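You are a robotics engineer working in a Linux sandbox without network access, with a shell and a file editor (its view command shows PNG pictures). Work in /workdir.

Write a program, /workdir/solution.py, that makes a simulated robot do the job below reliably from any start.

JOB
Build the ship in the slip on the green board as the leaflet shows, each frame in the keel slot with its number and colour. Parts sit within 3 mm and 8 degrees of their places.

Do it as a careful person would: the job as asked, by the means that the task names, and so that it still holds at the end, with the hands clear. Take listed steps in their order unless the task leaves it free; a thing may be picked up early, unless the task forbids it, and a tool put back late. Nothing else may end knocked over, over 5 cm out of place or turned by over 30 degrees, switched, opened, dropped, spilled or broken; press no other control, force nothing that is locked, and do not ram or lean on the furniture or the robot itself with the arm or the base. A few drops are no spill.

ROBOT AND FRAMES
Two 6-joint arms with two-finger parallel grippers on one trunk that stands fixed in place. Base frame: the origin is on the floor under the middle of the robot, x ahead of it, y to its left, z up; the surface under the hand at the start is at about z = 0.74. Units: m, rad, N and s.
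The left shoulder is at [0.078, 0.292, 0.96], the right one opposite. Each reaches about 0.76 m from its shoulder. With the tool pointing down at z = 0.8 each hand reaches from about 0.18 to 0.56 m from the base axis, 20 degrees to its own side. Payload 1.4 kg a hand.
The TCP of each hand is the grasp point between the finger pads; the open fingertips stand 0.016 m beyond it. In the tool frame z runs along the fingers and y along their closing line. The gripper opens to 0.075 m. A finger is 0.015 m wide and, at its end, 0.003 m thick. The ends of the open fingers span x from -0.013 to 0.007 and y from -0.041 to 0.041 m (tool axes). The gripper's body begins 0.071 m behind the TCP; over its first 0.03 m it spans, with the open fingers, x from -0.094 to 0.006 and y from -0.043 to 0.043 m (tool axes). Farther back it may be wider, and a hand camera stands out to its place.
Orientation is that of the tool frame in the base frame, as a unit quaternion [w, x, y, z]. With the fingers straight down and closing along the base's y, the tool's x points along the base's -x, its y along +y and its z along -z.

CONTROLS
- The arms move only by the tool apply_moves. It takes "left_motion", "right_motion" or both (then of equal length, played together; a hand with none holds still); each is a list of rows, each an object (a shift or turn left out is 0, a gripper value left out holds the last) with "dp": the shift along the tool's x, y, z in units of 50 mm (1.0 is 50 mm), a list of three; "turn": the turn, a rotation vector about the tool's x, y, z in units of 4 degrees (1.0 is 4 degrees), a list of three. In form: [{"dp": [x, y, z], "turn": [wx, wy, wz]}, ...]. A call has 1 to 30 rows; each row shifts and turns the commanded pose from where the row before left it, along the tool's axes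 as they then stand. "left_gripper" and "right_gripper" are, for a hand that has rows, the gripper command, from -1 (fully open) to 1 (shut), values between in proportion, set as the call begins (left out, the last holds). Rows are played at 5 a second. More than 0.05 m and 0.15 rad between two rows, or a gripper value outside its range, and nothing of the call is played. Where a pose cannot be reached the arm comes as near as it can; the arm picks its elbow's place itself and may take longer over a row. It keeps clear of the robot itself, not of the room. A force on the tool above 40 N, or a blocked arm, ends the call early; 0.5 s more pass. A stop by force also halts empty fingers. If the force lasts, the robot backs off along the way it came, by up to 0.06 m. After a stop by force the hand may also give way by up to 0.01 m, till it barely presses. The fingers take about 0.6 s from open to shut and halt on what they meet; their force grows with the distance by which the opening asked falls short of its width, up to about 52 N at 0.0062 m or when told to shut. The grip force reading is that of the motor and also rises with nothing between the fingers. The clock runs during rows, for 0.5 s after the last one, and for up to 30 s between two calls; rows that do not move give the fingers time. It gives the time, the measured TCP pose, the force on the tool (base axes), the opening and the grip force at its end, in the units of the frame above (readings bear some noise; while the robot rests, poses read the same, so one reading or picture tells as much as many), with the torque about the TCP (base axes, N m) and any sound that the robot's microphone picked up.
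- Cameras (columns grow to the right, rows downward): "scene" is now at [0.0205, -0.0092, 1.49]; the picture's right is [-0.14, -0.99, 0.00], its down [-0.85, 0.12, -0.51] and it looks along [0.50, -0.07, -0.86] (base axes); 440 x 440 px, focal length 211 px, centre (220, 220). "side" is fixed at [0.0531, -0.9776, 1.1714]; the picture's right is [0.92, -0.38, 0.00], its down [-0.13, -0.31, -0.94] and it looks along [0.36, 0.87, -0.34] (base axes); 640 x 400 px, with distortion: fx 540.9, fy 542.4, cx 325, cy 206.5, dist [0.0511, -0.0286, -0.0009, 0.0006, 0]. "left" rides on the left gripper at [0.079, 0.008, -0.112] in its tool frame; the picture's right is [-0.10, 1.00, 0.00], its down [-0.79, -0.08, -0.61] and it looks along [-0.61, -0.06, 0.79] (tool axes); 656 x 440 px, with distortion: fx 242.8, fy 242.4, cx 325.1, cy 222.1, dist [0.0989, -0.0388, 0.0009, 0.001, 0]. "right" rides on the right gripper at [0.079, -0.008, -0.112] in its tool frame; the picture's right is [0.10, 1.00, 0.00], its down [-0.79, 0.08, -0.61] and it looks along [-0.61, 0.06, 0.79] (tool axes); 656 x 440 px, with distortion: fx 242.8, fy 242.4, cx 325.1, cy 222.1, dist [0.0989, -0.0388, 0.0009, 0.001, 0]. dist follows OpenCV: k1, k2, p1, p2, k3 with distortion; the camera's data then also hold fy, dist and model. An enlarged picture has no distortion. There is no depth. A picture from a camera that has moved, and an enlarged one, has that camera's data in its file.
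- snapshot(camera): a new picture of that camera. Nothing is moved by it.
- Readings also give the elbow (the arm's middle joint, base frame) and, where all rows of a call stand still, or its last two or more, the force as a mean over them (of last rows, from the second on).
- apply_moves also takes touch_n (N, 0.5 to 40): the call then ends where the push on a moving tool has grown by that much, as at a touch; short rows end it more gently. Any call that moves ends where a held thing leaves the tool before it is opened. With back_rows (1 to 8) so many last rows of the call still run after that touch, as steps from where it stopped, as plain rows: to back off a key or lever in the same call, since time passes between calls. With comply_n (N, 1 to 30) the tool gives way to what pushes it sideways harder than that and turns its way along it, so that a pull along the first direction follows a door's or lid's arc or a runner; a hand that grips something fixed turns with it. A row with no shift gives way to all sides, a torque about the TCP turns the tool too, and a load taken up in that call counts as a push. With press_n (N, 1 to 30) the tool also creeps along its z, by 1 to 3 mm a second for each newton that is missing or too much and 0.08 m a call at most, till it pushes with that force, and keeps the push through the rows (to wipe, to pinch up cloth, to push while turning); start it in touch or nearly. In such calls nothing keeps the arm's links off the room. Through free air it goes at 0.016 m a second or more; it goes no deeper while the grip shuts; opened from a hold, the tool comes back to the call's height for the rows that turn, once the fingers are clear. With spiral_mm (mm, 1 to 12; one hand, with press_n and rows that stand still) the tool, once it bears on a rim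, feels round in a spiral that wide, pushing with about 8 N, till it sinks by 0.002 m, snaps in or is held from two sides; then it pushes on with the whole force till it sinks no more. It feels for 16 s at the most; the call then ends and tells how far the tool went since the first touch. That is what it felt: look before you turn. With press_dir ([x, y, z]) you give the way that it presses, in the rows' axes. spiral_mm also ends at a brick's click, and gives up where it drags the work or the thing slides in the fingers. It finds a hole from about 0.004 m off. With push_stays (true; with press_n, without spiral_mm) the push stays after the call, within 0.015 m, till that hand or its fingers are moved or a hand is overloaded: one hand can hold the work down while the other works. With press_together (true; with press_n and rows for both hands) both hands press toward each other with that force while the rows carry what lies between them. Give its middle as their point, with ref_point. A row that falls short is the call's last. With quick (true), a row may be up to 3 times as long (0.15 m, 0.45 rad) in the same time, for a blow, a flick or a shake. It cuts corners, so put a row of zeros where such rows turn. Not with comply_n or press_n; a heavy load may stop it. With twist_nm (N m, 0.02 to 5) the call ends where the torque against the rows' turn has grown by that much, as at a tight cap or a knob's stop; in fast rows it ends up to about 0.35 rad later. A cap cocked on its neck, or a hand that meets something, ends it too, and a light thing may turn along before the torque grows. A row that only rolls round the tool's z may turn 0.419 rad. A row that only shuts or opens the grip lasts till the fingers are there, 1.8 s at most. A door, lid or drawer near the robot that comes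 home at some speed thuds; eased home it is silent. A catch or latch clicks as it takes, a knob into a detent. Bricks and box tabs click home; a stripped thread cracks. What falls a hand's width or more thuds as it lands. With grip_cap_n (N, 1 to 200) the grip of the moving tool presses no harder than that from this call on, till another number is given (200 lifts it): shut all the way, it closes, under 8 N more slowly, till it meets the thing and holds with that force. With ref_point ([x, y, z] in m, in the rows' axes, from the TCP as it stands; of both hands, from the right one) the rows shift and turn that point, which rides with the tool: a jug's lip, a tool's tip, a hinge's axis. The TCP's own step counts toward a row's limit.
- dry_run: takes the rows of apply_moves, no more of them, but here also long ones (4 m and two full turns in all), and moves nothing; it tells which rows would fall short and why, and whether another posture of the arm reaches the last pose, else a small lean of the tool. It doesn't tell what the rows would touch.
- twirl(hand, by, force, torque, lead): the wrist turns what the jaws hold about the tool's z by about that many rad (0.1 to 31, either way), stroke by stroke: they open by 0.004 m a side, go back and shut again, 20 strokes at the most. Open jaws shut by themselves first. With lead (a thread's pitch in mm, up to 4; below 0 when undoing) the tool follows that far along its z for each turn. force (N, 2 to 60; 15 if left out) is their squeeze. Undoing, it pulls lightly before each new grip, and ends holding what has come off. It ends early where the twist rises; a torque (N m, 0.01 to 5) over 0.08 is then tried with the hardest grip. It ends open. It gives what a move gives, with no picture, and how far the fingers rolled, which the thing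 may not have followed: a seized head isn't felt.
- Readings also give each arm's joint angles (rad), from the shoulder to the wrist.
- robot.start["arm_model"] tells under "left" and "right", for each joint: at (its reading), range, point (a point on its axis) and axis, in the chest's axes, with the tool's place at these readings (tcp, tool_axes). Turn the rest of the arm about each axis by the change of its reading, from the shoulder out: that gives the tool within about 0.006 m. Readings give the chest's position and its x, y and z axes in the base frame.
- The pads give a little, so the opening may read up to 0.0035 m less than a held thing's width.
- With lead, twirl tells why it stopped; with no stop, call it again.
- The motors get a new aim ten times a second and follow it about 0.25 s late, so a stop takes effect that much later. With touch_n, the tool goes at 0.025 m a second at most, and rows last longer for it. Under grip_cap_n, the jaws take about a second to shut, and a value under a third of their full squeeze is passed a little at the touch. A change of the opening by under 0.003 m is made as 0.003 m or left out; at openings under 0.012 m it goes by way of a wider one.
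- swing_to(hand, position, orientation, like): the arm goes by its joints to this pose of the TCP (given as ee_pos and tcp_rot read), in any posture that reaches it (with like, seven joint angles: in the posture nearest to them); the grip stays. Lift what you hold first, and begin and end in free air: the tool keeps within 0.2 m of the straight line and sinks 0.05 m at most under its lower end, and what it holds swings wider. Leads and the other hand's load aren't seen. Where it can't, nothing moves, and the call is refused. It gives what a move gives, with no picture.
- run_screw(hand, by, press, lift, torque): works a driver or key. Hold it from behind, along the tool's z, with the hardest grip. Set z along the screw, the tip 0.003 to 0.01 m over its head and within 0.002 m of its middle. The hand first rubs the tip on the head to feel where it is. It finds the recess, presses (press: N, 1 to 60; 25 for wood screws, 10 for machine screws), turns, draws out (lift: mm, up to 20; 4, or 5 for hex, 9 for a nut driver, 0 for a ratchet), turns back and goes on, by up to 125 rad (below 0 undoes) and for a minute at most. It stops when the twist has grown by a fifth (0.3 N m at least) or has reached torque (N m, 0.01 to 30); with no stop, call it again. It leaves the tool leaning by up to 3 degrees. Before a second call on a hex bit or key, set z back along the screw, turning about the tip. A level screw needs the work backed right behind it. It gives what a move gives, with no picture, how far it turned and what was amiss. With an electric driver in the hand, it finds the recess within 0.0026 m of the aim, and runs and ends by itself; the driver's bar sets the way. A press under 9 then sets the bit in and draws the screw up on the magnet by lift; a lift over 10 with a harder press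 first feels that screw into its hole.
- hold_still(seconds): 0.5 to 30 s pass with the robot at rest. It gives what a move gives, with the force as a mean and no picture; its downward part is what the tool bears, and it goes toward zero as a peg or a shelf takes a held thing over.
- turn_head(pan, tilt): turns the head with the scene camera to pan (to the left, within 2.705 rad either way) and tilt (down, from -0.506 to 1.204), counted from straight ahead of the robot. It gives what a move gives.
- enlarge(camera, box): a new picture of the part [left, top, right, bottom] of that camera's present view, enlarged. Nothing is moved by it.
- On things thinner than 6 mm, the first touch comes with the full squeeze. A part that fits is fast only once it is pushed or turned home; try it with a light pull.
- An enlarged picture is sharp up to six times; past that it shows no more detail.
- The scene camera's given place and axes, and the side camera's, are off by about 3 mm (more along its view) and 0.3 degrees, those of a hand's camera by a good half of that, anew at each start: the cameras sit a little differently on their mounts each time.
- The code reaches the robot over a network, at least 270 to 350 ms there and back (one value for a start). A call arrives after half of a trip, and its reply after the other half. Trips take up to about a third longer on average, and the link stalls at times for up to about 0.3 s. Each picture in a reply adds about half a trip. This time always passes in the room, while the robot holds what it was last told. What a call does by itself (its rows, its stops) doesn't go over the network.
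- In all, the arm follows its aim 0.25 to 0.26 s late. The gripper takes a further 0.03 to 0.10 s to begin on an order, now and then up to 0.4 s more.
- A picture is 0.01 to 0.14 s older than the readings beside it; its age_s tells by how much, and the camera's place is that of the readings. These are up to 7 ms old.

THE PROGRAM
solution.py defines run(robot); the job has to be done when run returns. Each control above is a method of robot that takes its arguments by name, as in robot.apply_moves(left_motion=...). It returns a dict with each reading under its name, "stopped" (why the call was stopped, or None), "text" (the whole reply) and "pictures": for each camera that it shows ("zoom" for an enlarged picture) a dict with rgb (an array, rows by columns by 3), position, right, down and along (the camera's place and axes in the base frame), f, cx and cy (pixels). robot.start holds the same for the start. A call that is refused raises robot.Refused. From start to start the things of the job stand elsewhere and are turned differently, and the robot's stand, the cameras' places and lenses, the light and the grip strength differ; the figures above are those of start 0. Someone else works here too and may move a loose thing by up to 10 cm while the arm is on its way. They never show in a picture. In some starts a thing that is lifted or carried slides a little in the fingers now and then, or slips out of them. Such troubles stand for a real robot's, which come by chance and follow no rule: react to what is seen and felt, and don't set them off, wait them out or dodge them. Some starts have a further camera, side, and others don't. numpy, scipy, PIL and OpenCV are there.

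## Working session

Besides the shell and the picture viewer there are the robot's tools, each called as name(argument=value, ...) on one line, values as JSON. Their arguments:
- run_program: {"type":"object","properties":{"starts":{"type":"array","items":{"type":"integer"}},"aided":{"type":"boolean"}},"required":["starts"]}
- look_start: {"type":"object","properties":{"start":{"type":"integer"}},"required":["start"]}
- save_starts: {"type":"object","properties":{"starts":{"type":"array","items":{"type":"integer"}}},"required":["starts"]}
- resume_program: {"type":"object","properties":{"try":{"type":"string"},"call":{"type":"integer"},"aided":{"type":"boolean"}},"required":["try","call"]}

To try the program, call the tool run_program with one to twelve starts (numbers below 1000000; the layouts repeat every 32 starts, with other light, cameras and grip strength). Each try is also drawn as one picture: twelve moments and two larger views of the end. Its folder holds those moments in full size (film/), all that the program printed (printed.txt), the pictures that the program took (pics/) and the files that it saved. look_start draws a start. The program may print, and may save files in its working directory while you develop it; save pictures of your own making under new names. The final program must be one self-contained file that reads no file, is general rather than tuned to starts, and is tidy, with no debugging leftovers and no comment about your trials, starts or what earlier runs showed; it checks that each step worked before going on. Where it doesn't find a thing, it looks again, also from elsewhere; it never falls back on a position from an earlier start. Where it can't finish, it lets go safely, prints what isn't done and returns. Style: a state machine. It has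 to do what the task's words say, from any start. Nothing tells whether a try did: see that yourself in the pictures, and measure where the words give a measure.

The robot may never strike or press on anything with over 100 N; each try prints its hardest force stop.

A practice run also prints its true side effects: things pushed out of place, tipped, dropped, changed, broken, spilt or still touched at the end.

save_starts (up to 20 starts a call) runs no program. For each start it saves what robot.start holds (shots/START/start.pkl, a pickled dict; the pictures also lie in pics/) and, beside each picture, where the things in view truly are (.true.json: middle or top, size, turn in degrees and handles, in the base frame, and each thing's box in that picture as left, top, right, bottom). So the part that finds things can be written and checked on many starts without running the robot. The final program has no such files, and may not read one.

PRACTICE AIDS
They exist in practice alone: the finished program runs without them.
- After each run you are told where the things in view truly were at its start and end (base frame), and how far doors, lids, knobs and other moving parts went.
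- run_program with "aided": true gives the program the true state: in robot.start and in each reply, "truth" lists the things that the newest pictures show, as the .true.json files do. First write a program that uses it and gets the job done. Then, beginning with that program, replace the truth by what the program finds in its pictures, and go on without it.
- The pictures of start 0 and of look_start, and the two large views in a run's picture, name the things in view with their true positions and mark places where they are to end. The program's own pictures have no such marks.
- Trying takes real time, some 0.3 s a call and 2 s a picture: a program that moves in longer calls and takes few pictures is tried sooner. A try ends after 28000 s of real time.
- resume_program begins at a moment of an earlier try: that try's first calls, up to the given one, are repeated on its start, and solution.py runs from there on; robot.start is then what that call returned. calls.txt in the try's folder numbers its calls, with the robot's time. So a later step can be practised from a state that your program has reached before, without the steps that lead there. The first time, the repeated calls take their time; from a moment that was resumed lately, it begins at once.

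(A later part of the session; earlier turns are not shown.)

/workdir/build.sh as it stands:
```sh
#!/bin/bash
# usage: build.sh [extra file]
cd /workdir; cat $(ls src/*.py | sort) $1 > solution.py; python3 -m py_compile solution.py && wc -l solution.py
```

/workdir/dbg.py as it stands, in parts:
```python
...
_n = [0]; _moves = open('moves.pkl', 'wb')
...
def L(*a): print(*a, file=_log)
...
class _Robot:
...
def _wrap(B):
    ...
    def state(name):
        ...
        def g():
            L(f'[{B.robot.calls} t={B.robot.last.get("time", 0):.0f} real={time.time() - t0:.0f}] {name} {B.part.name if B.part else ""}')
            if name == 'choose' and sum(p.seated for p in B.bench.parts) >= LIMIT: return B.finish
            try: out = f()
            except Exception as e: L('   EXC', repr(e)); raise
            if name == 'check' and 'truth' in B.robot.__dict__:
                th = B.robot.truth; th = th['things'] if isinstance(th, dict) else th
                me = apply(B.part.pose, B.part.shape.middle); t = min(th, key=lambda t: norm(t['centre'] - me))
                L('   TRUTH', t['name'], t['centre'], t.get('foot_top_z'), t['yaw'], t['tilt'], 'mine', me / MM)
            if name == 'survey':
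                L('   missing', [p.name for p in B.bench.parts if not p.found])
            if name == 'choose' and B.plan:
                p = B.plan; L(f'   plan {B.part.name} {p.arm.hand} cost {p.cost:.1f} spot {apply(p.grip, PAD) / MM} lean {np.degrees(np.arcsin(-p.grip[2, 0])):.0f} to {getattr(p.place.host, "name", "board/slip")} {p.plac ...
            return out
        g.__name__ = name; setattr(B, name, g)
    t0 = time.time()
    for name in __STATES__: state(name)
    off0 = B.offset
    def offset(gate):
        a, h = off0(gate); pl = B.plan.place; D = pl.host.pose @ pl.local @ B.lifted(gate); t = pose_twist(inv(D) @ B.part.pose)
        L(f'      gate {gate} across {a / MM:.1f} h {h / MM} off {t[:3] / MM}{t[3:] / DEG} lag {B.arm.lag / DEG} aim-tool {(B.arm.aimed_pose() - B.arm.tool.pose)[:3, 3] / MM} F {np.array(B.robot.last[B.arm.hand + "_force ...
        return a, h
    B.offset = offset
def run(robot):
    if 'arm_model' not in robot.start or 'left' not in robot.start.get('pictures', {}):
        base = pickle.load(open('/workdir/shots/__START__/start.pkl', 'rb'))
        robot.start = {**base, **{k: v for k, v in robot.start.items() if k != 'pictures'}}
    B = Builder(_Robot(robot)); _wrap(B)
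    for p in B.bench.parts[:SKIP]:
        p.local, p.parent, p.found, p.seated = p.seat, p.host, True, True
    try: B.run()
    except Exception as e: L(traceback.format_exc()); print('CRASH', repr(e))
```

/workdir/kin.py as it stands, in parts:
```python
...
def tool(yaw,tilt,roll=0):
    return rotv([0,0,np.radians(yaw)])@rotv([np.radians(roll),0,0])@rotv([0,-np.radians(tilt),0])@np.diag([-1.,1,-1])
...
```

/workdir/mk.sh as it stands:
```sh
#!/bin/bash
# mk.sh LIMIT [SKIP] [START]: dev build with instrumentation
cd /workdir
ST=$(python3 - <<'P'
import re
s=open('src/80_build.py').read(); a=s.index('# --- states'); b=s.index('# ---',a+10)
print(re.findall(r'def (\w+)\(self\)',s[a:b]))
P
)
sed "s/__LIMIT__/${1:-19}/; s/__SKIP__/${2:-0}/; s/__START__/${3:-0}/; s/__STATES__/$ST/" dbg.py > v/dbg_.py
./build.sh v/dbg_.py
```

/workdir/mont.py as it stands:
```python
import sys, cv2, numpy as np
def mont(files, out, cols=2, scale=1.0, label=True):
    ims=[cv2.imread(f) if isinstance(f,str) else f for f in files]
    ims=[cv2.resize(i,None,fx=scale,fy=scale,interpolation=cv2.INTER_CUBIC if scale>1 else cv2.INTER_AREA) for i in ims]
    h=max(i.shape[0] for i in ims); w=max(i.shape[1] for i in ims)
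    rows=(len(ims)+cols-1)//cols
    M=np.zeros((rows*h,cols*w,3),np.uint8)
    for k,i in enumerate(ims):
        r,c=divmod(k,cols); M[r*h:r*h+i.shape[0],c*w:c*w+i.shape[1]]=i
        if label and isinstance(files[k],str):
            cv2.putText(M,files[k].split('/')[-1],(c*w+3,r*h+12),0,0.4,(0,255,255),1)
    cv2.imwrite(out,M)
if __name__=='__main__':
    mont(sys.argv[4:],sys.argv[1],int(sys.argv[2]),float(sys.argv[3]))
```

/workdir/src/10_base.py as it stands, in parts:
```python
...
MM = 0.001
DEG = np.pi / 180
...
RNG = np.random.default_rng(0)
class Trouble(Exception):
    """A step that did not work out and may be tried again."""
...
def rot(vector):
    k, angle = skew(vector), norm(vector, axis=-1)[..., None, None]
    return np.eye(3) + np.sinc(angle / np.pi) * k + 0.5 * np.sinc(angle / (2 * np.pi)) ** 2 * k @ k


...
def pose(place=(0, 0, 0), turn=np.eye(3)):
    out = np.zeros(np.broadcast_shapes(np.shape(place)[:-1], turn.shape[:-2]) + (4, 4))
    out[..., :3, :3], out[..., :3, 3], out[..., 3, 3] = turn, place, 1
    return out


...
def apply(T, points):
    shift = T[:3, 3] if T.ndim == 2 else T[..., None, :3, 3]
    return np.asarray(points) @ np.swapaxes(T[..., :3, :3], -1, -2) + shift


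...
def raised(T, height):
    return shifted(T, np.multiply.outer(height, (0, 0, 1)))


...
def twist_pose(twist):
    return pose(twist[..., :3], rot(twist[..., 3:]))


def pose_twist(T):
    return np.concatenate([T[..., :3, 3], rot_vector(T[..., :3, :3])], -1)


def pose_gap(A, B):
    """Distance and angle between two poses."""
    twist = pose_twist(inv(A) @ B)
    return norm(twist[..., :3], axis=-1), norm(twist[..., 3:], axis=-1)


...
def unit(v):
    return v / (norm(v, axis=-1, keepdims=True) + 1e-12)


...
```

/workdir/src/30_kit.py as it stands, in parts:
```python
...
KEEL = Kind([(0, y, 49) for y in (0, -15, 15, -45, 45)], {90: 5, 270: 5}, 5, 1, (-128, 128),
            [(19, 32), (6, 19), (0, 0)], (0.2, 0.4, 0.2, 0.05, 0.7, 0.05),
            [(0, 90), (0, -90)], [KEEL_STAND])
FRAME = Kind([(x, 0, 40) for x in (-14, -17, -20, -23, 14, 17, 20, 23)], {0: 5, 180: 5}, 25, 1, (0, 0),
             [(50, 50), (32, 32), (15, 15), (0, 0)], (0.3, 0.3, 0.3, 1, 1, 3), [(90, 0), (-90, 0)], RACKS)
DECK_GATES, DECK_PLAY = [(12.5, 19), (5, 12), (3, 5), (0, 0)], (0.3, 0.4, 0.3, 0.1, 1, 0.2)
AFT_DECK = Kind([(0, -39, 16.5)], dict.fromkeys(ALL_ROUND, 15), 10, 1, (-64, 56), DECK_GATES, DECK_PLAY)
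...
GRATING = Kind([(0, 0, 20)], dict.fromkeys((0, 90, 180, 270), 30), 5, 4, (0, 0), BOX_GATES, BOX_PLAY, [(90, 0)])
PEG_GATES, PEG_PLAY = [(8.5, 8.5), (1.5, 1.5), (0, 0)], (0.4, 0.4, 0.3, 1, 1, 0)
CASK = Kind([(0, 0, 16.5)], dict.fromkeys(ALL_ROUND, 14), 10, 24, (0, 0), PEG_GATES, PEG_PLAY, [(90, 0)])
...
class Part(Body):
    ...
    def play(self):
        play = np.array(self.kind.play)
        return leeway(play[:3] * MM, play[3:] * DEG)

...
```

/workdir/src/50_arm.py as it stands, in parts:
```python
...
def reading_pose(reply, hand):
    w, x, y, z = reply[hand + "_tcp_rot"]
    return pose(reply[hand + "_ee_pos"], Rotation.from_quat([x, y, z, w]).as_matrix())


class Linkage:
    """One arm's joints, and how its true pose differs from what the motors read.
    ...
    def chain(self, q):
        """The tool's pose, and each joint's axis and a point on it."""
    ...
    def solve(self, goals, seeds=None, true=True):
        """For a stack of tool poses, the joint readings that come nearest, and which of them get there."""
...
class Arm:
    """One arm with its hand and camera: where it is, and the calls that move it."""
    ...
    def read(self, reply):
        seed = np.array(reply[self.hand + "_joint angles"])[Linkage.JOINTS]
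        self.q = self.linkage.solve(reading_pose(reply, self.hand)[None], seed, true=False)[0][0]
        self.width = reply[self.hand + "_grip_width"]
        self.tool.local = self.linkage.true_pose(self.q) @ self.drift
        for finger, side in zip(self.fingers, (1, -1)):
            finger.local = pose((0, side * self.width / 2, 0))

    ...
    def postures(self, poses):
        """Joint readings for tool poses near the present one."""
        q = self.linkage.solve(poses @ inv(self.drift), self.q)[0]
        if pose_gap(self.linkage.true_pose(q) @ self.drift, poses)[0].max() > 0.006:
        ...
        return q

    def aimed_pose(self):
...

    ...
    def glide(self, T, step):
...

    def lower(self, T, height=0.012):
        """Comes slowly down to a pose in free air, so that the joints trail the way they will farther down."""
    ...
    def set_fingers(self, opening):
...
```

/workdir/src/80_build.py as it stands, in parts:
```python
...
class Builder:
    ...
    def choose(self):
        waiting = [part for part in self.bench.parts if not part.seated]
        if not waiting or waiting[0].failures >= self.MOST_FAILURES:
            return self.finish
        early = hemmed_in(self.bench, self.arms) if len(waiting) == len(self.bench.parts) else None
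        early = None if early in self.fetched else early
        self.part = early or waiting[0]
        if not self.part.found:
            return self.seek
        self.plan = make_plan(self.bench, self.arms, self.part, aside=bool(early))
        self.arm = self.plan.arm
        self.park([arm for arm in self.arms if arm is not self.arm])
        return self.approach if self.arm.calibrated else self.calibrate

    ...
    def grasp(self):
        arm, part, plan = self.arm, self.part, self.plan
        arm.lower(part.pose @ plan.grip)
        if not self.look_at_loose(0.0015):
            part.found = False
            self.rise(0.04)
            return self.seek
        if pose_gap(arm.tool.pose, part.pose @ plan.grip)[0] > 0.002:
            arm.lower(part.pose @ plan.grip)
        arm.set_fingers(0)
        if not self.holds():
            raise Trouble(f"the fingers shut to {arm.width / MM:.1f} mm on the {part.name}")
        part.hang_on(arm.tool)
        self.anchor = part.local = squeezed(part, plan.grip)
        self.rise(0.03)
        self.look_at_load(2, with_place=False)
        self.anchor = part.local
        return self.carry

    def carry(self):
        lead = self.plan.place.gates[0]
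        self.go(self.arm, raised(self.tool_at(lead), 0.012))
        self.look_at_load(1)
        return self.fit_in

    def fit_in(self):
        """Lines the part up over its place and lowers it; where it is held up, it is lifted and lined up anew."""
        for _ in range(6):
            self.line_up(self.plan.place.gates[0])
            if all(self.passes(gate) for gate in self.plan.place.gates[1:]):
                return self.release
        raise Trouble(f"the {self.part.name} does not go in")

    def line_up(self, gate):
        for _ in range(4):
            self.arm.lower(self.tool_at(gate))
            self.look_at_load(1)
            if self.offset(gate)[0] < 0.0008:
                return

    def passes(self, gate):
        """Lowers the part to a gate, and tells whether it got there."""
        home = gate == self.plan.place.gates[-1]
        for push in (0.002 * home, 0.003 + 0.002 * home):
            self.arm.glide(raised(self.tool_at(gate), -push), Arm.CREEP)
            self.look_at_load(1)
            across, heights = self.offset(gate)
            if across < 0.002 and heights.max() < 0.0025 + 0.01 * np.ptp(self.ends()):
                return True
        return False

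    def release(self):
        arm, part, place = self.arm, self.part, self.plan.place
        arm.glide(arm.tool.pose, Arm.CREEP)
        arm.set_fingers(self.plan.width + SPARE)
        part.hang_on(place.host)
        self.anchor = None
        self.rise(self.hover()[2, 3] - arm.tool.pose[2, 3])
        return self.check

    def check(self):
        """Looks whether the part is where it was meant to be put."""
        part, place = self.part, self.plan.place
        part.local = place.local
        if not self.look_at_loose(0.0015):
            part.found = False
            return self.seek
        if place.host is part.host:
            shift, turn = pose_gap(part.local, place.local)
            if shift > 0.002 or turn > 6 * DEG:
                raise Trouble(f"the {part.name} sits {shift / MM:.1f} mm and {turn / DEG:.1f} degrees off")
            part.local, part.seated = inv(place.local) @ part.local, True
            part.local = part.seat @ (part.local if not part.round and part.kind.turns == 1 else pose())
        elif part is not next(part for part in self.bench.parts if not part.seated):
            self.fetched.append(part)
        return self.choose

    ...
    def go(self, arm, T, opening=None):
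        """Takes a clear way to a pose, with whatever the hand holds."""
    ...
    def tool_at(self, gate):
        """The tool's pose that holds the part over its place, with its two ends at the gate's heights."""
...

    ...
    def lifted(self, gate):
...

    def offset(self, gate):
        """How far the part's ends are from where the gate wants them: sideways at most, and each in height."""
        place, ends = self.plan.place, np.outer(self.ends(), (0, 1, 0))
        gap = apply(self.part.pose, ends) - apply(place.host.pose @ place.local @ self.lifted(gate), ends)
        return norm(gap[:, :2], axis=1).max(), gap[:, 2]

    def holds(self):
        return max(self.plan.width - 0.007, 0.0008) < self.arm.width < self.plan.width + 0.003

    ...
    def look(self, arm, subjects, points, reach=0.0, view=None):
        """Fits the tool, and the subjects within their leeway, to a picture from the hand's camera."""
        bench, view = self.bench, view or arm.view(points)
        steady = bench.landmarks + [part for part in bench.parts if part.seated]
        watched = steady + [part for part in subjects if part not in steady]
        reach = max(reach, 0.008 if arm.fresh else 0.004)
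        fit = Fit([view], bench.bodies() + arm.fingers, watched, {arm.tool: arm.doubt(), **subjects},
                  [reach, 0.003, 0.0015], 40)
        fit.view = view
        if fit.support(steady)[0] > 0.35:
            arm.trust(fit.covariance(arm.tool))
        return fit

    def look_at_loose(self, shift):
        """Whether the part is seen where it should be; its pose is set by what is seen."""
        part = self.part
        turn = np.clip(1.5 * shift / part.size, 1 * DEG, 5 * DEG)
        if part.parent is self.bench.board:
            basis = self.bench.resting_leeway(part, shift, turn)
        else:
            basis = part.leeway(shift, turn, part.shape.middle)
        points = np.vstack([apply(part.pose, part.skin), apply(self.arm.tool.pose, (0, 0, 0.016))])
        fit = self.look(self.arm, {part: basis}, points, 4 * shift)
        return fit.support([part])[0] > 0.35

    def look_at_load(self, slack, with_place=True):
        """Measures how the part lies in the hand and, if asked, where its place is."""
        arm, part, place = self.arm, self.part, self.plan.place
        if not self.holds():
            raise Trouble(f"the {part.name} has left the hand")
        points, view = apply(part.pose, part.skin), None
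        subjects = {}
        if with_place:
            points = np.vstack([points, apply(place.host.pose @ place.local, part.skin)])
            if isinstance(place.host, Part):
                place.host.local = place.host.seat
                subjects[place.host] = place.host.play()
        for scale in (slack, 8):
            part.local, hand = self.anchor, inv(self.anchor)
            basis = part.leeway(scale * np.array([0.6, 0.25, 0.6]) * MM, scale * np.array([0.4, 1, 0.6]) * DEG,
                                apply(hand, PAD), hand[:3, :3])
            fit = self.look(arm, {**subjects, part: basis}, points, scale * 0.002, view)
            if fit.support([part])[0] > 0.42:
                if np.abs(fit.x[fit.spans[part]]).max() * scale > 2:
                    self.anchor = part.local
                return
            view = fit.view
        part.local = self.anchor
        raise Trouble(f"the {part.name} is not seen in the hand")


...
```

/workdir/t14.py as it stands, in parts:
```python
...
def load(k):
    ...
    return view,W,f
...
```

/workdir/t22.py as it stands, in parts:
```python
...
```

```bash
cd /workdir && ./lg 022_start0 | tail -32 | sed 's/ lag.*aim-tool/ a-t/; s/ across//' | cut -c1-200 | head -16; grep -h "check frame\|check keel" -A1 runs/022_start6/log.txt | grep ' f[0-9]' | sed 's/  */ /g' | cut -c1-160
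```

```text
 gate (32, 32) 2.3 h [-2.4 -2.4] off [2.2 0.7 -2.4][-0.4 0.2 -0.] a-t [-2.2 -0.5 1.6] F [3. -2. 1.8] w 4.3
 f063 tool[-0.9 1.3 0.1][-0.1 0.1 -0.1] lm 0.78/281 | keel 0.79/219 [0.1 0.3 0.1][0. 0.2 -0.] | frame 1 0.63/23 [-0. -0. -0.][-0.1 0. 0.2]
 gate (32, 32) 2.2 h [-2.9 -2.9] off [2.1 0.6 -2.9][-0.5 0.4 0.1] a-t [-1.5 0.3 0.1] F [0.4 -0.3 1.1] w 4.3
 f064 tool[0.4 -0.8 -0.7][0.1 -0.1 0.1] lm 0.76/328 | keel 0.76/244 [0.2 0.3 0.1][0. -1.1 -0.] | frame 1 0.64/32 [-0.1 -0.1 0.][0. 0.1 -0.]
 gate (50, 50) 1.6 h [0.7 0.7] off [1.4 -0.8 0.7][-0.2 1.4 -0.4] a-t [-0.4 -0.3 -0.1] F [0. -1.1 0.7] w 4.3
 f065 tool[0.6 -0.9 0.1][0. 0.1 0.1] lm 0.74/331 | keel 0.79/249 [0.2 0.3 0.1][0. -1.1 -0.] | frame 1 0.69/31 [-0. -0.1 0.][-0.2 -0. 0.3]
 gate (50, 50) 1.3 h [-0.2 -0.2] off [-1. -0.7 -0.1][0.1 -0.1 0.3] a-t [0.4 0.1 -0.1] F [0.5 -0.5 -0.1] w 4.3
 f066 tool[0. -0. 0.1][-0.1 -0. 0.] lm 0.76/327 | keel 0.78/242 [0.1 0.3 0.1][0. -1. -0.] | frame 1 0.66/30 [-0. -0.1 0.][-0.2 -0. 0.3]
 gate (50, 50) 0.7 h [0.1 0.1] off [-0.2 0.7 0.1][0.1 -0.1 -0.] a-t [0.1 -0.3 -0.] F [-0.1 0. 0.5] w 4.3
 f067 tool[-0.5 0.5 0.1][0. 0. -0.] lm 0.78/250 | keel 0.74/232 [0.2 0.2 0.2][0. 0.3 -0.] | frame 1 0.59/24 [0.1 0. 0.1][-0.1 -0.1 0.2]
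 gate (32, 32) 0.8 h [1.2 1.2] off [-0.2 0.8 1.2][-0. -1.5 -0.1] a-t [-0.4 -0.2 -1.1] F [0. 0. 0.5] w 4.3
 f068 tool[-0.5 0.4 0.2][-0.1 -0. -0.] lm 0.79/231 | keel 0.73/221 [0.2 0.3 0.2][0. 0.3 -0.] | frame 1 0.60/31 [-0. -0. 0.][-0.2 0. 0.5]
 gate (15, 15) 1.0 h [-0.1 -0.1] off [-0.8 0.6 -0.1][-0. 0.1 0.2] a-t [1.2 -0.2 0.1] F [-0.9 0.1 0.6] w 4.3
 f069 tool[0.4 -0.6 0.3][0. -0. 0.1] lm 0.66/252 | keel 0.76/202 [0.2 0.1 0.2][0. 1.3 -0.] | frame 1 0.49/34 [-0.1 -0.1 0.][-0.1 0.1 0.2]
 gate (0, 0) 0.5 h [0.3 0.3] off [-0.4 0.3 0.3][-0.1 -0.9 -0.1] a-t [-0. -0.8 -2.7] F [0.2 -1.5 3.5] w 4.3
[162 t=348 real=460] release frame 1
 f028 tool[-0.3 1.4 1.6][-0.2 0.2 -0.1] lm 0.82/630 | keel 0.71/102 [ 0. 0.2 -0.4][0.1 0.1 0.2]
 f047 tool[ 1. 0.1 -0.3][-0. -0. 0.] lm 0.76/327 | frame 1 0.61/90 [ 1.5 0.1 -0.5][ 0.1 -0.5 -4.3]
 f056 tool[-0.4 0.3 0.7][ 0.1 0.2 -0. ] lm 0.37/264 | frame 2 0.60/88 [-0.1 0.1 0.3][ 0.3 -0.9 -0.5]
 f068 tool[ 0.7 0.2 -0.3][-0.1 -0. -0.2] lm 0.54/225 | frame 3 0.52/88 [-0.3 0.4 0.2][ 0.1 -0.2 -0.3]
 f080 tool[0.7 0.2 0.1][-0.2 0. -0.1] lm 0.56/224 | frame 4 0.64/92 [ 0.3 0.1 -0.1][-0.1 -0.5 -0.1]
 f097 tool[-1.2 0.5 0.5][0.2 0.4 0. ] lm 0.23/217 | frame 5 0.74/95 [ 0.6 -0.1 0.3][-0.4 -1.5 -0.4]
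 f138 tool[-0.9 0.8 0.2][ 0. 0.4 -0. ] lm 0.34/162 | frame 6 0.64/88 [-1.8 0.2 0.9][-0. -0.1 -0.1]
```

```bash
cd /workdir && python3 mont.py v/m.png 2 1 runs/022_start6/f097.jpg runs/022_start6/f138.jpg runs/022_start6/f136.jpg runs/022_start6/f056.jpg
```

```text
(no output)
```

View /workdir/v/m.png

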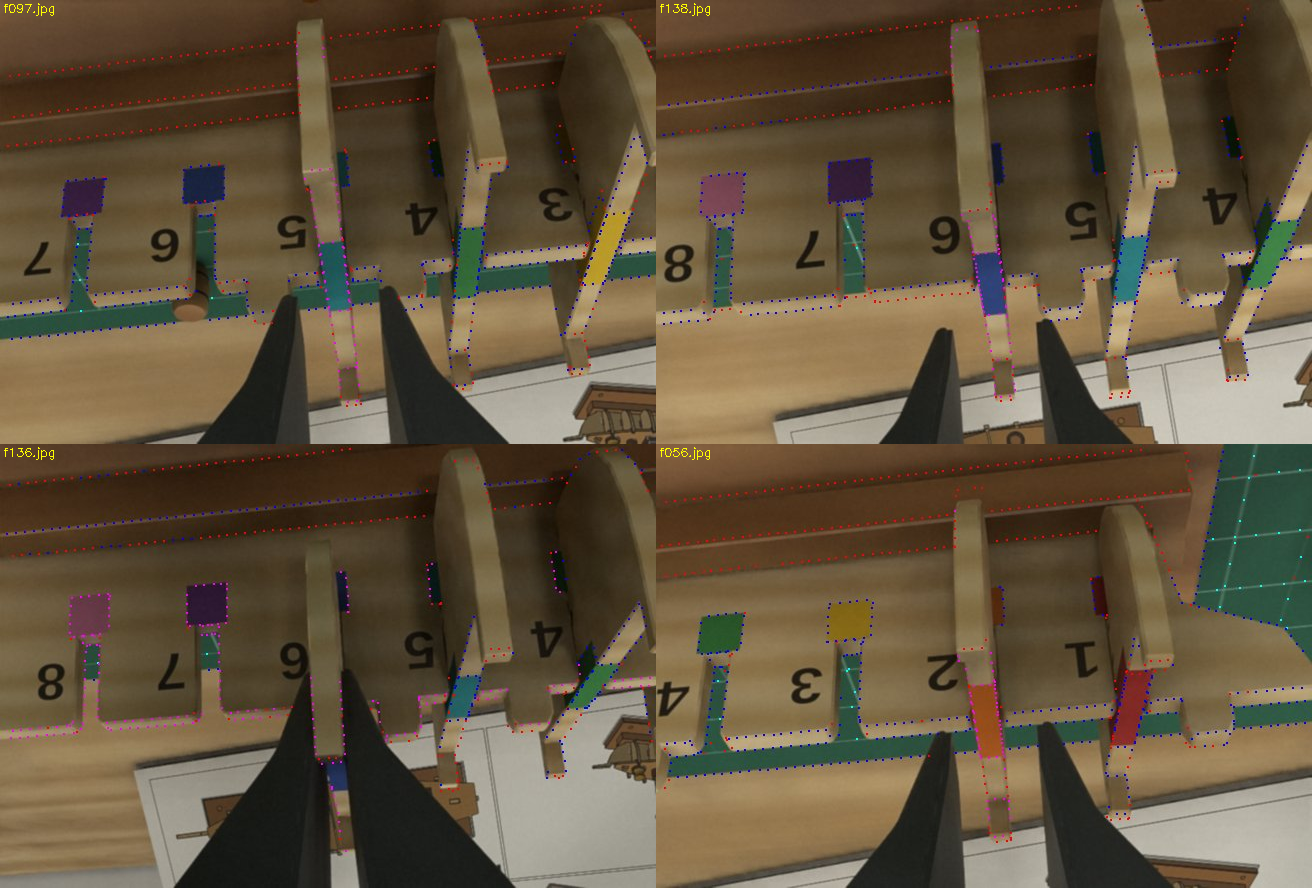

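```bash
cd /workdir && python3 - <<'E'
s=open('src/80_build.py').read()
a=s.index("    def carry(self):"); b=s.index("    def release(self):")
s=s[:a]+'''    def carry(self):
        self.go(self.arm, raised(self.tool_at(self.plan.place.gates[0]), 0.012))
        self.look_at_load(1)
        return self.line_up

    def line_up(self):
        """Brings the part to just over its place."""
        gate = self.plan.place.gates[0]
        for attempt in range(8):
            self.arm.lower(self.tool_at(gate))
            self.look_at_load(1)
            if norm(self.gaps(gate)[:, :2], axis=1).max() < 0.0009 + 0.0002 * attempt:
                return self.work_in
        raise Trouble(f"the {self.part.name} cannot be lined up")

    def work_in(self):
        """Lowers the part from gate to gate. Where it comes to rest on a rim, it is rubbed across till it drops in."""
        gates = self.plan.place.gates
        for gate in gates[1:]:
            home = gate == gates[-1]
            allowed = (0.0012 if home else 0.0025) + 0.008 * np.ptp(self.ends())
            self.arm.glide(raised(self.tool_at(gate), -0.002 * home), Arm.CREEP)
            for effort in itertools.count():
                self.look_at_load(1)
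                gaps = self.gaps(gate)
                if norm(gaps[:, :2], axis=1).max() > 0.007 or effort == 8:
                    raise Trouble(f"the {self.part.name} does not go in")
                if gaps[:, 2].max() < allowed:
                    break
                self.rub(gate, gaps, 0.002 * home + 0.001 * (effort // 2), effort)
        return self.release

'''+s[b:]
a=s.index("    def offset(self, gate):"); b=s.index("    def holds(self):")
s=s[:a]+'''    def gaps(self, gate):
        """How far the part's two ends are from where the gate wants them, in the base frame."""
        place, ends = self.plan.place, np.outer(self.ends(), (0, 1, 0))
        return apply(self.part.pose, ends) - apply(place.host.pose @ place.local @ self.lifted(gate), ends)

    def rub(self, gate, gaps, push, effort):
        """Slides the end that is held up over its opening and back, weaving and wriggling a little."""
        lead, trail = apply(self.part.pose, np.outer(self.ends(), (0, 1, 0)))
        span = (trail - lead) * (1, 1, 0)
        swings = norm(span) > 0 and gate != self.plan.place.gates[1]
        gap = (gaps[int(swings)] + RNG.normal(0, 0.0002, 3)) * (1, 1, 0)
        way, phase = -unit(gap), np.linspace(0, 2 * np.pi, 29)[1:, None]
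        slides = (norm(gap) + 0.0025 + 0.0003 * effort) * np.sin(phase) * (1 - 0.07 * phase) * way
        slides += 0.0012 * np.sin(5 * phase) * np.cross(way, (0, 0, 1))
        if swings:
            turns = np.cross(span, slides) / norm(span) ** 2
            slides -= np.cross(turns, span)
        else:
            turns = 0.8 * DEG * (norm(span) == 0) * np.sin(3 * phase) * (0, 0, 1)
        moves = pose(lead + slides, rot(turns)) @ pose(-lead)
        self.arm.play(self.arm.postures(moves @ raised(self.tool_at(gate), -push)) + self.arm.lag)

'''+s[b:]
s=s.replace('''        steady = bench.landmarks + [part for part in bench.parts if part.seated]
        watched = steady + [part for part in subjects if part not in steady]
''','''        steady = bench.landmarks + [part for part in bench.parts if part.seated]
        watched = steady + [part for part in subjects if part not in steady]
        for host in {bench.parts[0], self.part.host} & set(steady) - {bench.slip}:
            host.local, subjects = host.seat, {host: host.play(), **subjects}
''')
s=s.replace('''        subjects = {}
        if with_place:
            points = np.vstack([points, apply(place.host.pose @ place.local, part.skin)])
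            if isinstance(place.host, Part):
                place.host.local = place.host.seat
                subjects[place.host] = place.host.play()
''','''        if with_place:
            points = np.vstack([points, apply(place.host.pose @ place.local, part.skin)])
''').replace("{**subjects, part: basis}","{part: basis}")
s=s.replace('''            shift, turn = pose_gap(part.local, place.local)
            if shift > 0.002 or turn > 6 * DEG:''','''            middle = pose(part.shape.middle)
            shift, turn = pose_gap(part.local @ middle, place.local @ middle)
            if shift > 0.0026 or turn > 7 * DEG:''')
s=s.replace('''        if pose_gap(arm.tool.pose, part.pose @ plan.grip)[0] > 0.002:
            arm.lower(part.pose @ plan.grip)
        arm.set_fingers(0)
''','''        if pose_gap(arm.tool.pose, part.pose @ plan.grip)[0] > 0.002:
            arm.lower(part.pose @ plan.grip)
        if pose_gap(arm.tool.pose, part.pose @ plan.grip)[0] > 0.005:
            raise Trouble(f"the fingers do not get down to the {part.name}")
        arm.set_fingers(0)
''')
open('src/80_build.py','w').write(s)
s=open('src/30_kit.py').read()
s=s.replace("[(50, 50), (32, 32), (15, 15), (0, 0)]","[(50, 50), (36, 36), (17, 17), (0, 0)]")
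s=s.replace("(0.2, 0.4, 0.2, 0.05, 0.7, 0.05)","(0.2, 0.4, 0.2, 0.05, 1, 0.05)")
s=s.replace("[(12.5, 19), (5, 12), (3, 5), (0, 0)]","[(12.5, 21), (3.5, 12.5), (1.5, 3), (0, 0)]")
s=s.replace("[(8.5, 8.5), (1.5, 1.5), (0, 0)]","[(8.5, 8.5), (0, 0)]")
open('src/30_kit.py','w').write(s)
s=open('dbg.py').read()
a=s.index("    off0 = B.offset"); b=s.index("def run(robot)")
s=s[:a]+'''    off0 = B.gaps
    def gaps(gate):
        g = off0(gate); pl = B.plan.place; D = pl.host.pose @ pl.local @ B.lifted(gate); t = pose_twist(inv(D) @ B.part.pose)
        G = g / MM
        L(f'      gate {gate[0]:g} f{_n[0]:03d} {G[0]}{G[1] if np.ptp(B.ends()) else ""} r{t[3:] / DEG} aim {(B.arm.aimed_pose() - B.arm.tool.pose)[:3, 3] / MM} F {np.array(B.robot.last[B.arm.hand + "_force"])} w {B.arm.width / MM:.1f}')
        return g
    B.gaps = gaps
'''+s[b:]
open('dbg.py','w').write(s)
E
cat > sm.py <<'E'
#!/usr/bin/env python3
# sm.py RUNPREFIX [-v part]: one line per part attempt
import sys,re,glob
for d in sorted(glob.glob(f'/workdir/runs/{sys.argv[1]}*'),key=lambda d:(d.split('_')[0],int(d.split('start')[1].split('_')[0]))):
    try: lines=open(d+'/log.txt').read().split('\n')
    except FileNotFoundError: continue
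    out=[]; cur=None; t='?'
    for l in lines:
        m=re.match(r'\[(\d+) t=(\d+) real=(\d+)\] (\w+) ?(.*)',l)
        if m:
            t=m[2]
            if m[4]=='approach': out.append(f'{m[5].replace("frame ","f").replace(" ","_")}@{m[1]}{arm}:'); last=None
            elif m[4] in('seek','recover','survey') and out: out[-1]+=f' <{m[4]}@{m[1]}>'
            continue
        m=re.match(r'\s+plan .* (left|right) cost .* to (\S+) \[(.*)\]',l)
        if m: arm=m[1][0].upper()+('~' if m[2]=='board/slip' and 'keel' not in l else '')
        m=re.match(r'\s+gate (\S+)',l)
        if m and out:
            if m[1]==last: out[-1]=out[-1][:-1]+str(min(9,int(out[-1][-1])+1)) if out[-1][-1].isdigit() else out[-1]+'1'
            else: out[-1]+='1'
            last=m[1]
        if 'EXC' in l or 'STOP' in l or 'Error' in l or ('missing' in l and '[]' not in l):
            out.append('!'+l.strip().replace('EXC Trouble','')[:70]+' '); last=None
    print(d.split('/')[-1],f't={t}',' '.join(out))
E
chmod +x sm.py; ./mk.sh 19
```

```text
1889 solution.py
```

run_program(starts=[0,6], aided=true)

```text
start 0: the program ran to its end; ended at 621 s after 246 calls; force stops 0; side effects: ship frame is still touched; picture: runs/023_start0/film.png
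truly, at the start (base frame, m): plywood keel middle [0.33, -0.096, 0.783], turned -90.0 degrees; number one frame middle [0.37, 0.269, 0.773], turned -90.0 degrees; number two frame middle [0.51, 0.223, 0.773], turned -90.0 degrees; number three frame middle [0.37, 0.177, 0.773], turned -90.0 degrees; number four frame middle [0.51, 0.315, 0.773], turned -90.0 degrees; number five frame middle [0.37, 0.315, 0.773], turned -90.0 degrees; number six frame middle [0.51, 0.177, 0.773], turned -90.0 degrees; number seven frame middle [0.37, 0.223, 0.773], turned -90.0 degrees; number eight frame middle [0.51, 0.269, 0.773], turned -90.0 degrees; number nine frame middle [0.51, 0.131, 0.773], turned -90.0 degrees; aft deck middle [0.57, -0.399, 0.755], turned 16.0 degrees; fore deck middle [0.43, -0.398, 0.755], turned -90.0 degrees; white deckhouse middle [0.275, -0.192, 0.759], turned -112.0 degrees; cargo grating middle [0.391, -0.271, 0.755], turned 133.0 degrees; brass capstan middle [0.452, -0.504, 0.756], turned -150.0 degrees; water cask middle [0.4, 0.13, 0.755], turned 150.0 degrees
truly, at the end (base frame, m): plywood keel middle [0.471, -0.101, 0.797], turned -90.0 degrees; number one frame middle [0.471, 0.035, 0.803], turned -90.0 degrees; number two frame middle [0.471, 0.005, 0.803], turned -90.0 degrees; number three frame middle [0.471, -0.025, 0.803], turned -90.0 degrees; number four frame middle [0.477, -0.056, 0.843], turned -90.0 degrees; number five frame middle [0.37, 0.315, 0.773], turned -90.0 degrees; number six frame middle [0.51, 0.177, 0.773], turned -90.0 degrees; number seven frame middle [0.37, 0.223, 0.773], turned -90.0 degrees; number eight frame middle [0.51, 0.269, 0.773], turned -90.0 degrees; number nine frame middle [0.51, 0.131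, 0.773], turned -90.0 degrees; aft deck middle [0.57, -0.399, 0.755], turned 16.0 degrees; fore deck middle [0.43, -0.398, 0.755], turned -90.0 degrees; white deckhouse middle [0.275, -0.192, 0.759], turned -112.0 degrees; cargo grating middle [0.391, -0.271, 0.755], turned 133.0 degrees; brass capstan middle [0.452, -0.504, 0.756], turned -150.0 degrees; water cask middle [0.4, 0.13, 0.755], turned 150.0 degrees
work_in: the frame 3 does not go in
work_in: the frame 4 does not go in
work_in: the frame 4 does not go in
work_in: the frame 4 does not go in
Not done: frame 4, frame 5, frame 6, frame 7, frame 8, frame 9, aft deck, fore deck, deckhouse, grating, far cask, near cask, capstan, aft mast, fore mast

start 6: the program ran to its end; ended at 753 s after 293 calls; force stops 0; side effects: ship frame is still touched; picture: runs/023_start6/film.png
truly, at the start (base frame, m): plywood keel middle [0.33, -0.046, 0.783], turned -90.0 degrees; number one frame middle [0.37, 0.319, 0.773], turned -90.0 degrees; number two frame middle [0.51, 0.273, 0.773], turned -90.0 degrees; number three frame middle [0.37, 0.227, 0.773], turned -90.0 degrees; number four frame middle [0.51, 0.365, 0.773], turned -90.0 degrees; number five frame middle [0.37, 0.365, 0.773], turned -90.0 degrees; number six frame middle [0.51, 0.227, 0.773], turned -90.0 degrees; number seven frame middle [0.37, 0.273, 0.773], turned -90.0 degrees; number eight frame middle [0.51, 0.319, 0.773], turned -90.0 degrees; number nine frame middle [0.51, 0.181, 0.773], turned -90.0 degrees; aft deck middle [0.591, -0.364, 0.755], turned -35.0 degrees; fore deck middle [0.43, -0.348, 0.755], turned -90.0 degrees; white deckhouse middle [0.271, -0.181, 0.759], turned -96.0 degrees; cargo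 grating middle [0.267, -0.325, 0.755], turned 175.0 degrees; brass capstan middle [0.372, -0.206, 0.756], turned 124.0 degrees; water cask middle [0.56, -0.093, 0.755], turned -118.0 degrees
truly, at the end (base frame, m): plywood keel middle [0.472, -0.052, 0.797], turned -90.0 degrees; number one frame middle [0.472, 0.084, 0.803], turned -90.0 degrees; number two frame middle [0.472, 0.054, 0.803], turned -90.0 degrees; number three frame middle [0.472, 0.024, 0.803], turned -90.0 degrees; number four frame middle [0.48, -0.006, 0.84], turned -90.0 degrees; number five frame middle [0.37, 0.365, 0.773], turned -90.0 degrees; number six frame middle [0.51, 0.227, 0.773], turned -90.0 degrees; number seven frame middle [0.37, 0.273, 0.773], turned -90.0 degrees; number eight frame middle [0.51, 0.319, 0.773], turned -90.0 degrees; number nine frame middle [0.51, 0.181, 0.773], turned -90.0 degrees; aft deck middle [0.591, -0.364, 0.755], turned -35.0 degrees; fore deck middle [0.43, -0.348, 0.755], turned -90.0 degrees; white deckhouse middle [0.271, -0.181, 0.759], turned -96.0 degrees; cargo grating middle [0.267, -0.325, 0.755], turned 175.0 degrees; brass capstan middle [0.372, -0.206, 0.756], turned 124.0 degrees; water cask middle [0.56, -0.093, 0.755], turned -118.0 degrees
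work_in: the keel does not go in
work_in: the frame 1 does not go in
work_in: the frame 3 does not go in
work_in: the frame 4 does not go in
work_in: the frame 4 does not go in
work_in: the frame 4 does not go in
Not done: frame 4, frame 5, frame 6, frame 7, frame 8, frame 9, aft deck, fore deck, deckhouse, grating, far cask, near cask, capstan, aft mast, fore mast
```

```bash
cd /workdir && ./sm.py 023; ./lg 023_start0 | grep -E 'gate|work_in|line_up' | sed -n '8,62p' | cut -c1-110
```

```text
023_start0 t=618 keel@22R:311 f1@53L:3111 f2@79L:2111 f3@102L:219 !('the frame 3 does not go in')  <recover@135>2221 f4@156L:319 !('the frame 4 does not go in')  <recover@191>229 !('the frame 4 does not go in')  <recover@220>119 !('the frame 4 does not go in')  <recover@245>
023_start6 t=750 keel@22R:453 !('the keel does not go in')  <recover@56>212 f1@80L:319 !('the frame 1 does not go in')  <recover@115>2111 f2@132L:2111 f3@155L:419 !('the frame 3 does not go in')  <recover@192>2111 f4@209L:218 !('the frame 4 does not go in')  <recover@240>119 !('the frame 4 does not go in')  <recover@265>417 !('the frame 4 does not go in')  <recover@292>
[63 t=139 real=165] line_up frame 1
 gate 50 f021 [-0.7 -1.4 0.6] r[-0.1 -0.2 -0.2] aim [-0.2 -0.6 -0.3] F [0.4 0.2 0.5] w 4.3
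 gate 50 f022 [0.8 -2. 2.2] r[-0.1 -0. -0.1] aim [-0.5 1.1 -1.2] F [-0.3 -0.2 1.1] w 4.3
 gate 50 f023 [-0.3 0.6 0.2] r[-0.1 -0.2 0.3] aim [0.2 -0.2 -0.2] F [0.4 -0.6 0.1] w 4.3
[69 t=153 real=183] work_in frame 1
 gate 36 f024 [-0.3 0.7 -0.] r[-0.2 -0.2 0.1] aim [0.6 -0.9 0.3] F [0.2 -0.2 0.7] w 4.3
 gate 17 f025 [-0.3 0.6 0.9] r[-0.1 -1.7 0.3] aim [0.1 -1. -1.1] F [-2. 0.7 0.6] w 4.3
 gate 0 f026 [-0.3 0.1 0.3] r[-0. 0. -0.4] aim [1.1 -0.3 -1.9] F [-1.5 0.5 2.] w 4.3
[88 t=189 real=229] line_up frame 2
 gate 50 f032 [-1.5 -1.9 1.7] r[-0.2 -0.2 -0.3] aim [0.3 0. -1.1] F [-0.1 0.4 -0.6] w 4.0
 gate 50 f033 [0.5 -0.8 1.] r[0.1 -0.3 0.3] aim [-0.1 0.7 -0.5] F [0. 0.3 0.8] w 4.0
[92 t=198 real=242] work_in frame 2
 gate 36 f034 [0.2 0.5 0.1] r[-0. -0.2 -0.1] aim [0.2 -0.7 -0.1] F [-0.3 -0.2 0.6] w 4.0
 gate 17 f035 [-0. 0.4 0.8] r[-0. -1.3 -0.1] aim [-0.1 -0.4 -0.5] F [0.2 0. 0.6] w 4.0
 gate 0 f036 [-0. 0. 0.1] r[-0.2 0.2 -0.1] aim [0.4 -0.1 -1.8] F [-0.7 0. 2.1] w 4.0
[111 t=235 real=289] line_up frame 3
 gate 50 f042 [-2.2 -1.1 -2.] r[0.1 -0.1 -0.2] aim [0.3 -0.4 1.2] F [-1.4 0.4 0.4] w 4.0
 gate 50 f043 [0.1 0.9 -0.7] r[0.2 0.3 0.2] aim [-0.2 -0.7 0.4] F [-4.7 4.3 -1.9] w 4.0
[115 t=244 real=302] work_in frame 3
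 gate 36 f044 [1.1 0.1 1.9] r[0.1 0. 0.2] aim [-0.9 0.5 -2.2] F [-0.7 -0.2 0.8] w 4.0
 gate 17 f045 [1.7 -0. 5.3] r[-0.1 -1.6 0.2] aim [-1. 0.6 -5.] F [-0.3 -0.2 2.1] w 4.0
 gate 17 f046 [2.1 -0. 5.] r[-0.1 -0.9 -0.2] aim [-3.1 -0.5 -5.2] F [0.7 -0.6 2.1] w 4.0
 gate 17 f047 [3. 0. 5.1] r[0. -0.4 -0.2] aim [-2.2 0.7 -4.8] F [0.5 -1. 3.7] w 4.0
 gate 17 f048 [4. -0.1 5.] r[-0.2 -0.9 -0.4] aim [-3.5 0.2 -5.3] F [-0.6 1.4 2.9] w 4.0
 gate 17 f049 [4.4 -0. 4.9] r[-0.2 -0.2 -0.3] aim [-3.5 0.2 -5.9] F [-0.5 0.7 2.6] w 4.0
 gate 17 f050 [4.6 0. 4.9] r[-0. -0.3 -0.3] aim [-3.8 0.3 -6.8] F [1.2 -0.7 3.5] w 4.0
 gate 17 f051 [5.3 -0. 5.1] r[-0.2 -1.4 -0.1] aim [-4.3 -0. -6.9] F [0.1 -1. 3.7] w 4.0
 gate 17 f052 [5.5 0. 5.1] r[-0.1 -0.7 -0.3] aim [-4.6 0.3 -7.7] F [1.8 -1.4 4.] w 4.0
 gate 17 f053 [5.8 0.1 5.] r[0.1 -0.9 -0.1] aim [-5. 0.1 -7.8] F [0.5 -1.7 1.2] w 4.0
[138 t=315 real=412] line_up frame 3
 gate 50 f055 [-2.8 -0.6 -3.6] r[0.3 0.8 -0.4] aim [0.5 0. 1.3] F [-0.1 0.4 -0.6] w 4.0
 gate 50 f056 [0.7 -0.7 -0.2] r[0.1 -0.4 0.] aim [-0.7 0.1 -0.1] F [3.6 -3.5 0.1] w 4.0
[142 t=324 real=424] work_in frame 3
 gate 36 f057 [0.8 0. 4.1] r[0.1 -0.3 -0.1] aim [-0. 0.3 -3.3] F [-0.6 0. -0.7] w 4.0
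 gate 36 f058 [0.6 0.3 -4.6] r[0.1 0.4 -0.4] aim [-0.8 -0.9 3.9] F [3.2 -5.5 -0.8] w 4.0
 gate 17 f059 [-0. 0.2 2.9] r[-0.2 -1. -0.3] aim [0.2 0.4 -2.2] F [0.2 0.6 1.1] w 4.0
 gate 17 f060 [-0.3 0.3 -2.8] r[-0. 0.5 -0.4] aim [0. 0. 2.5] F [-1.1 0.4 0.4] w 4.0
 gate 0 f061 [-0.1 0.3 0.7] r[0. -1. -0.5] aim [0.4 -0.5 -2.9] F [-0.2 -0.5 1.3] w 4.0
[165 t=377 real=488] line_up frame 4
 gate 50 f067 [-1. -1.8 0.6] r[-0.3 -0.5 -0.2] aim [0.7 0.5 -0.1] F [-3.9 3.1 -0.8] w 4.0
 gate 50 f068 [-2.1 -1. 0.1] r[0. 0.4 -0.1] aim [0.2 -0.1 -0.2] F [-0.6 0.5 0.1] w 4.0
 gate 50 f069 [-0.2 -0.4 -1.3] r[0. 0.1 -0.] aim [0.1 0.2 0.8] F [0.7 -1.1 1.5] w 4.0
[171 t=391 real=505] work_in frame 4
 gate 36 f070 [0.5 0.1 1.2] r[-0.2 -0.8 -0.] aim [0. -0.1 -1.3] F [0.2 -0.5 1.7] w 4.0
 gate 17 f071 [0.7 -0.1 5.3] r[-0.2 0.6 -0.1] aim [-0.3 0.4 -4.9] F [-0.7 0.3 1.8] w 4.0
 gate 17 f072 [2.1 -0.2 5.5] r[-0.1 -2.6 -0.4] aim [-2.5 0. -6.] F [4.1 -4.6 2.9] w 4.0
 gate 17 f073 [3.5 -0.1 5.3] r[-0.2 -0.6 -0.5] aim [-2.8 0.6 -4.1] F [1.1 -0.5 2.2] w 4.0
 gate 17 f074 [4.4 0. 5.2] r[0.1 -0.5 -0.5] aim [-3.3 0.6 -6.4] F [1.4 -1.7 2.8] w 4.0
 gate 17 f075 [4.6 0.1 5.2] r[0.1 -0.2 -0.3] aim [-3.3 0.6 -6.] F [3.7 -2.9 1.4] w 4.0
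 gate 17 f076 [4.7 -0.1 5.4] r[-0.1 -1.3 -0.1] aim [-4.4 -0. -7.3] F [3.8 -4.7 2.5] w 4.0
 gate 17 f077 [4.8 0. 5.3] r[0.1 -0.9 -0.4] aim [-4.5 -0.6 -6.4] F [-0.2 0.8 2.6] w 4.0
 gate 17 f078 [5. -0. 5.2] r[-0. -0.8 -0.4] aim [-4.4 -0. -7.8] F [1.6 -1.6 3.4] w 4.0
 gate 17 f079 [5.9 -0.1 5.3] r[-0.1 -0.9 -0.4] aim [-5.1 -0. -7.8] F [0.5 -1.3 4.1] w 4.0
[194 t=461 real=615] line_up frame 4
 gate 50 f081 [-2.1 0.5 -5.2] r[0.4 0.3 -0.2] aim [0.8 -0.8 3.] F [0.8 -1.5 -0.1] w 4.0
```

```bash
cd /workdir && cat > t24.py <<'E'
from t22 import *
def samples(run,hand,start):
    S=pickle.load(open(f'shots/{start}/start.pkl','rb')); lk=Linkage(S,hand); out=[]
    for n,k,kw,r in moves(run):
        if k=='swing_to' and kw['hand']==hand:
            w,x,y,z=kw['orientation']; C=pose(kw['position'],Rotation.from_quat([x,y,z,w]).as_matrix())
        elif hand+'_motion' in kw:
            for row in kw[hand+'_motion']: C=C@twist_pose(np.r_[row['dp'],row['turn']]*Arm.ROW_UNITS)
        else: continue
        seed=np.array(r[hand+'_joint angles'])[Linkage.JOINTS]
        q=lk.solve(reading_pose(r,hand)[None],seed,true=False)[0][0]; a=lk.solve(C[None],seed,true=False)[0][0]
        T,ax,pt=lk.chain(q); J=np.c_[np.cross(ax,T[:3,3]-pt),ax]
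        out.append((a-q,-J@np.r_[r[hand+'_force'],r[hand+'_torque']],J,q,np.array(r[hand+'_force'])))
    return out
if __name__=='__main__':
  for run,hand,st in [('023_start0','left',0),('023_start6','left',6),('023_start6','right',6),('022_start6','left',6)]:
    o=samples(run,hand,st); d=np.array([x[0] for x in o]); t=np.array([x[1] for x in o])
    print(run,hand,len(d)); 
    for j in range(6):
        c=np.polyfit(d[:,j],t[:,j],1); print('  j',j,'K %.1f off %.2f corr %.2f  sd(dq) %.2f deg sd(tau) %.2f resid %.2f'%(*c,np.corrcoef(d[:,j],t[:,j])[0,1],d[:,j].std()/DEG,t[:,j].std(),(t[:,j]-np.polyval(c,d[:,j])).std()))
E
python3 t24.py
```

```text
023_start0 left 109
  j 0 K 0.8 off -0.05 corr 0.01  sd(dq) 0.12 deg sd(tau) 0.27 resid 0.27
  j 1 K 63.4 off 0.24 corr 0.52  sd(dq) 0.40 deg sd(tau) 0.86 resid 0.74
  j 2 K 57.3 off 0.17 corr 0.47  sd(dq) 0.46 deg sd(tau) 0.98 resid 0.86
  j 3 K -17.6 off 0.07 corr -0.17  sd(dq) 0.35 deg sd(tau) 0.63 resid 0.62
  j 4 K 8.5 off 0.01 corr 0.32  sd(dq) 0.22 deg sd(tau) 0.10 resid 0.09
  j 5 K -2.0 off -0.01 corr -0.11  sd(dq) 0.28 deg sd(tau) 0.09 resid 0.09
023_start6 left 119
  j 0 K 11.4 off -0.02 corr 0.11  sd(dq) 0.15 deg sd(tau) 0.27 resid 0.27
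  j 1 K 82.3 off 0.10 corr 0.69  sd(dq) 0.40 deg sd(tau) 0.84 resid 0.61
  j 2 K 64.2 off -0.01 corr 0.63  sd(dq) 0.47 deg sd(tau) 0.85 resid 0.66
  j 3 K -17.3 off -0.05 corr -0.22  sd(dq) 0.33 deg sd(tau) 0.45 resid 0.44
  j 4 K 3.7 off -0.01 corr 0.13  sd(dq) 0.21 deg sd(tau) 0.10 resid 0.10
  j 5 K 1.4 off 0.01 corr 0.11  sd(dq) 0.27 deg sd(tau) 0.06 resid 0.06
023_start6 right 34
  j 0 K 23.9 off -0.03 corr 0.27  sd(dq) 0.17 deg sd(tau) 0.26 resid 0.25
  j 1 K 57.4 off 0.03 corr 0.74  sd(dq) 0.62 deg sd(tau) 0.84 resid 0.57
  j 2 K 31.0 off 0.04 corr 0.31  sd(dq) 0.43 deg sd(tau) 0.75 resid 0.71
  j 3 K 24.5 off 0.15 corr 0.34  sd(dq) 0.46 deg sd(tau) 0.57 resid 0.54
  j 4 K 5.9 off -0.01 corr 0.35  sd(dq) 0.43 deg sd(tau) 0.13 resid 0.12
  j 5 K 2.9 off -0.00 corr 0.13  sd(dq) 0.27 deg sd(tau) 0.10 resid 0.10
022_start6 left 258
  j 0 K 5.4 off -0.06 corr 0.04  sd(dq) 0.13 deg sd(tau) 0.35 resid 0.35
  j 1 K 45.1 off 0.06 corr 0.54  sd(dq) 0.43 deg sd(tau) 0.62 resid 0.52
  j 2 K -3.2 off 0.12 corr -0.03  sd(dq) 0.45 deg sd(tau) 0.76 resid 0.76
  j 3 K 16.3 off 0.04 corr 0.20  sd(dq) 0.41 deg sd(tau) 0.60 resid 0.59
  j 4 K 3.7 off 0.01 corr 0.14  sd(dq) 0.27 deg sd(tau) 0.12 resid 0.12
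  j 5 K 4.5 off 0.01 corr 0.16  sd(dq) 0.19 deg sd(tau) 0.09 resid 0.09
```

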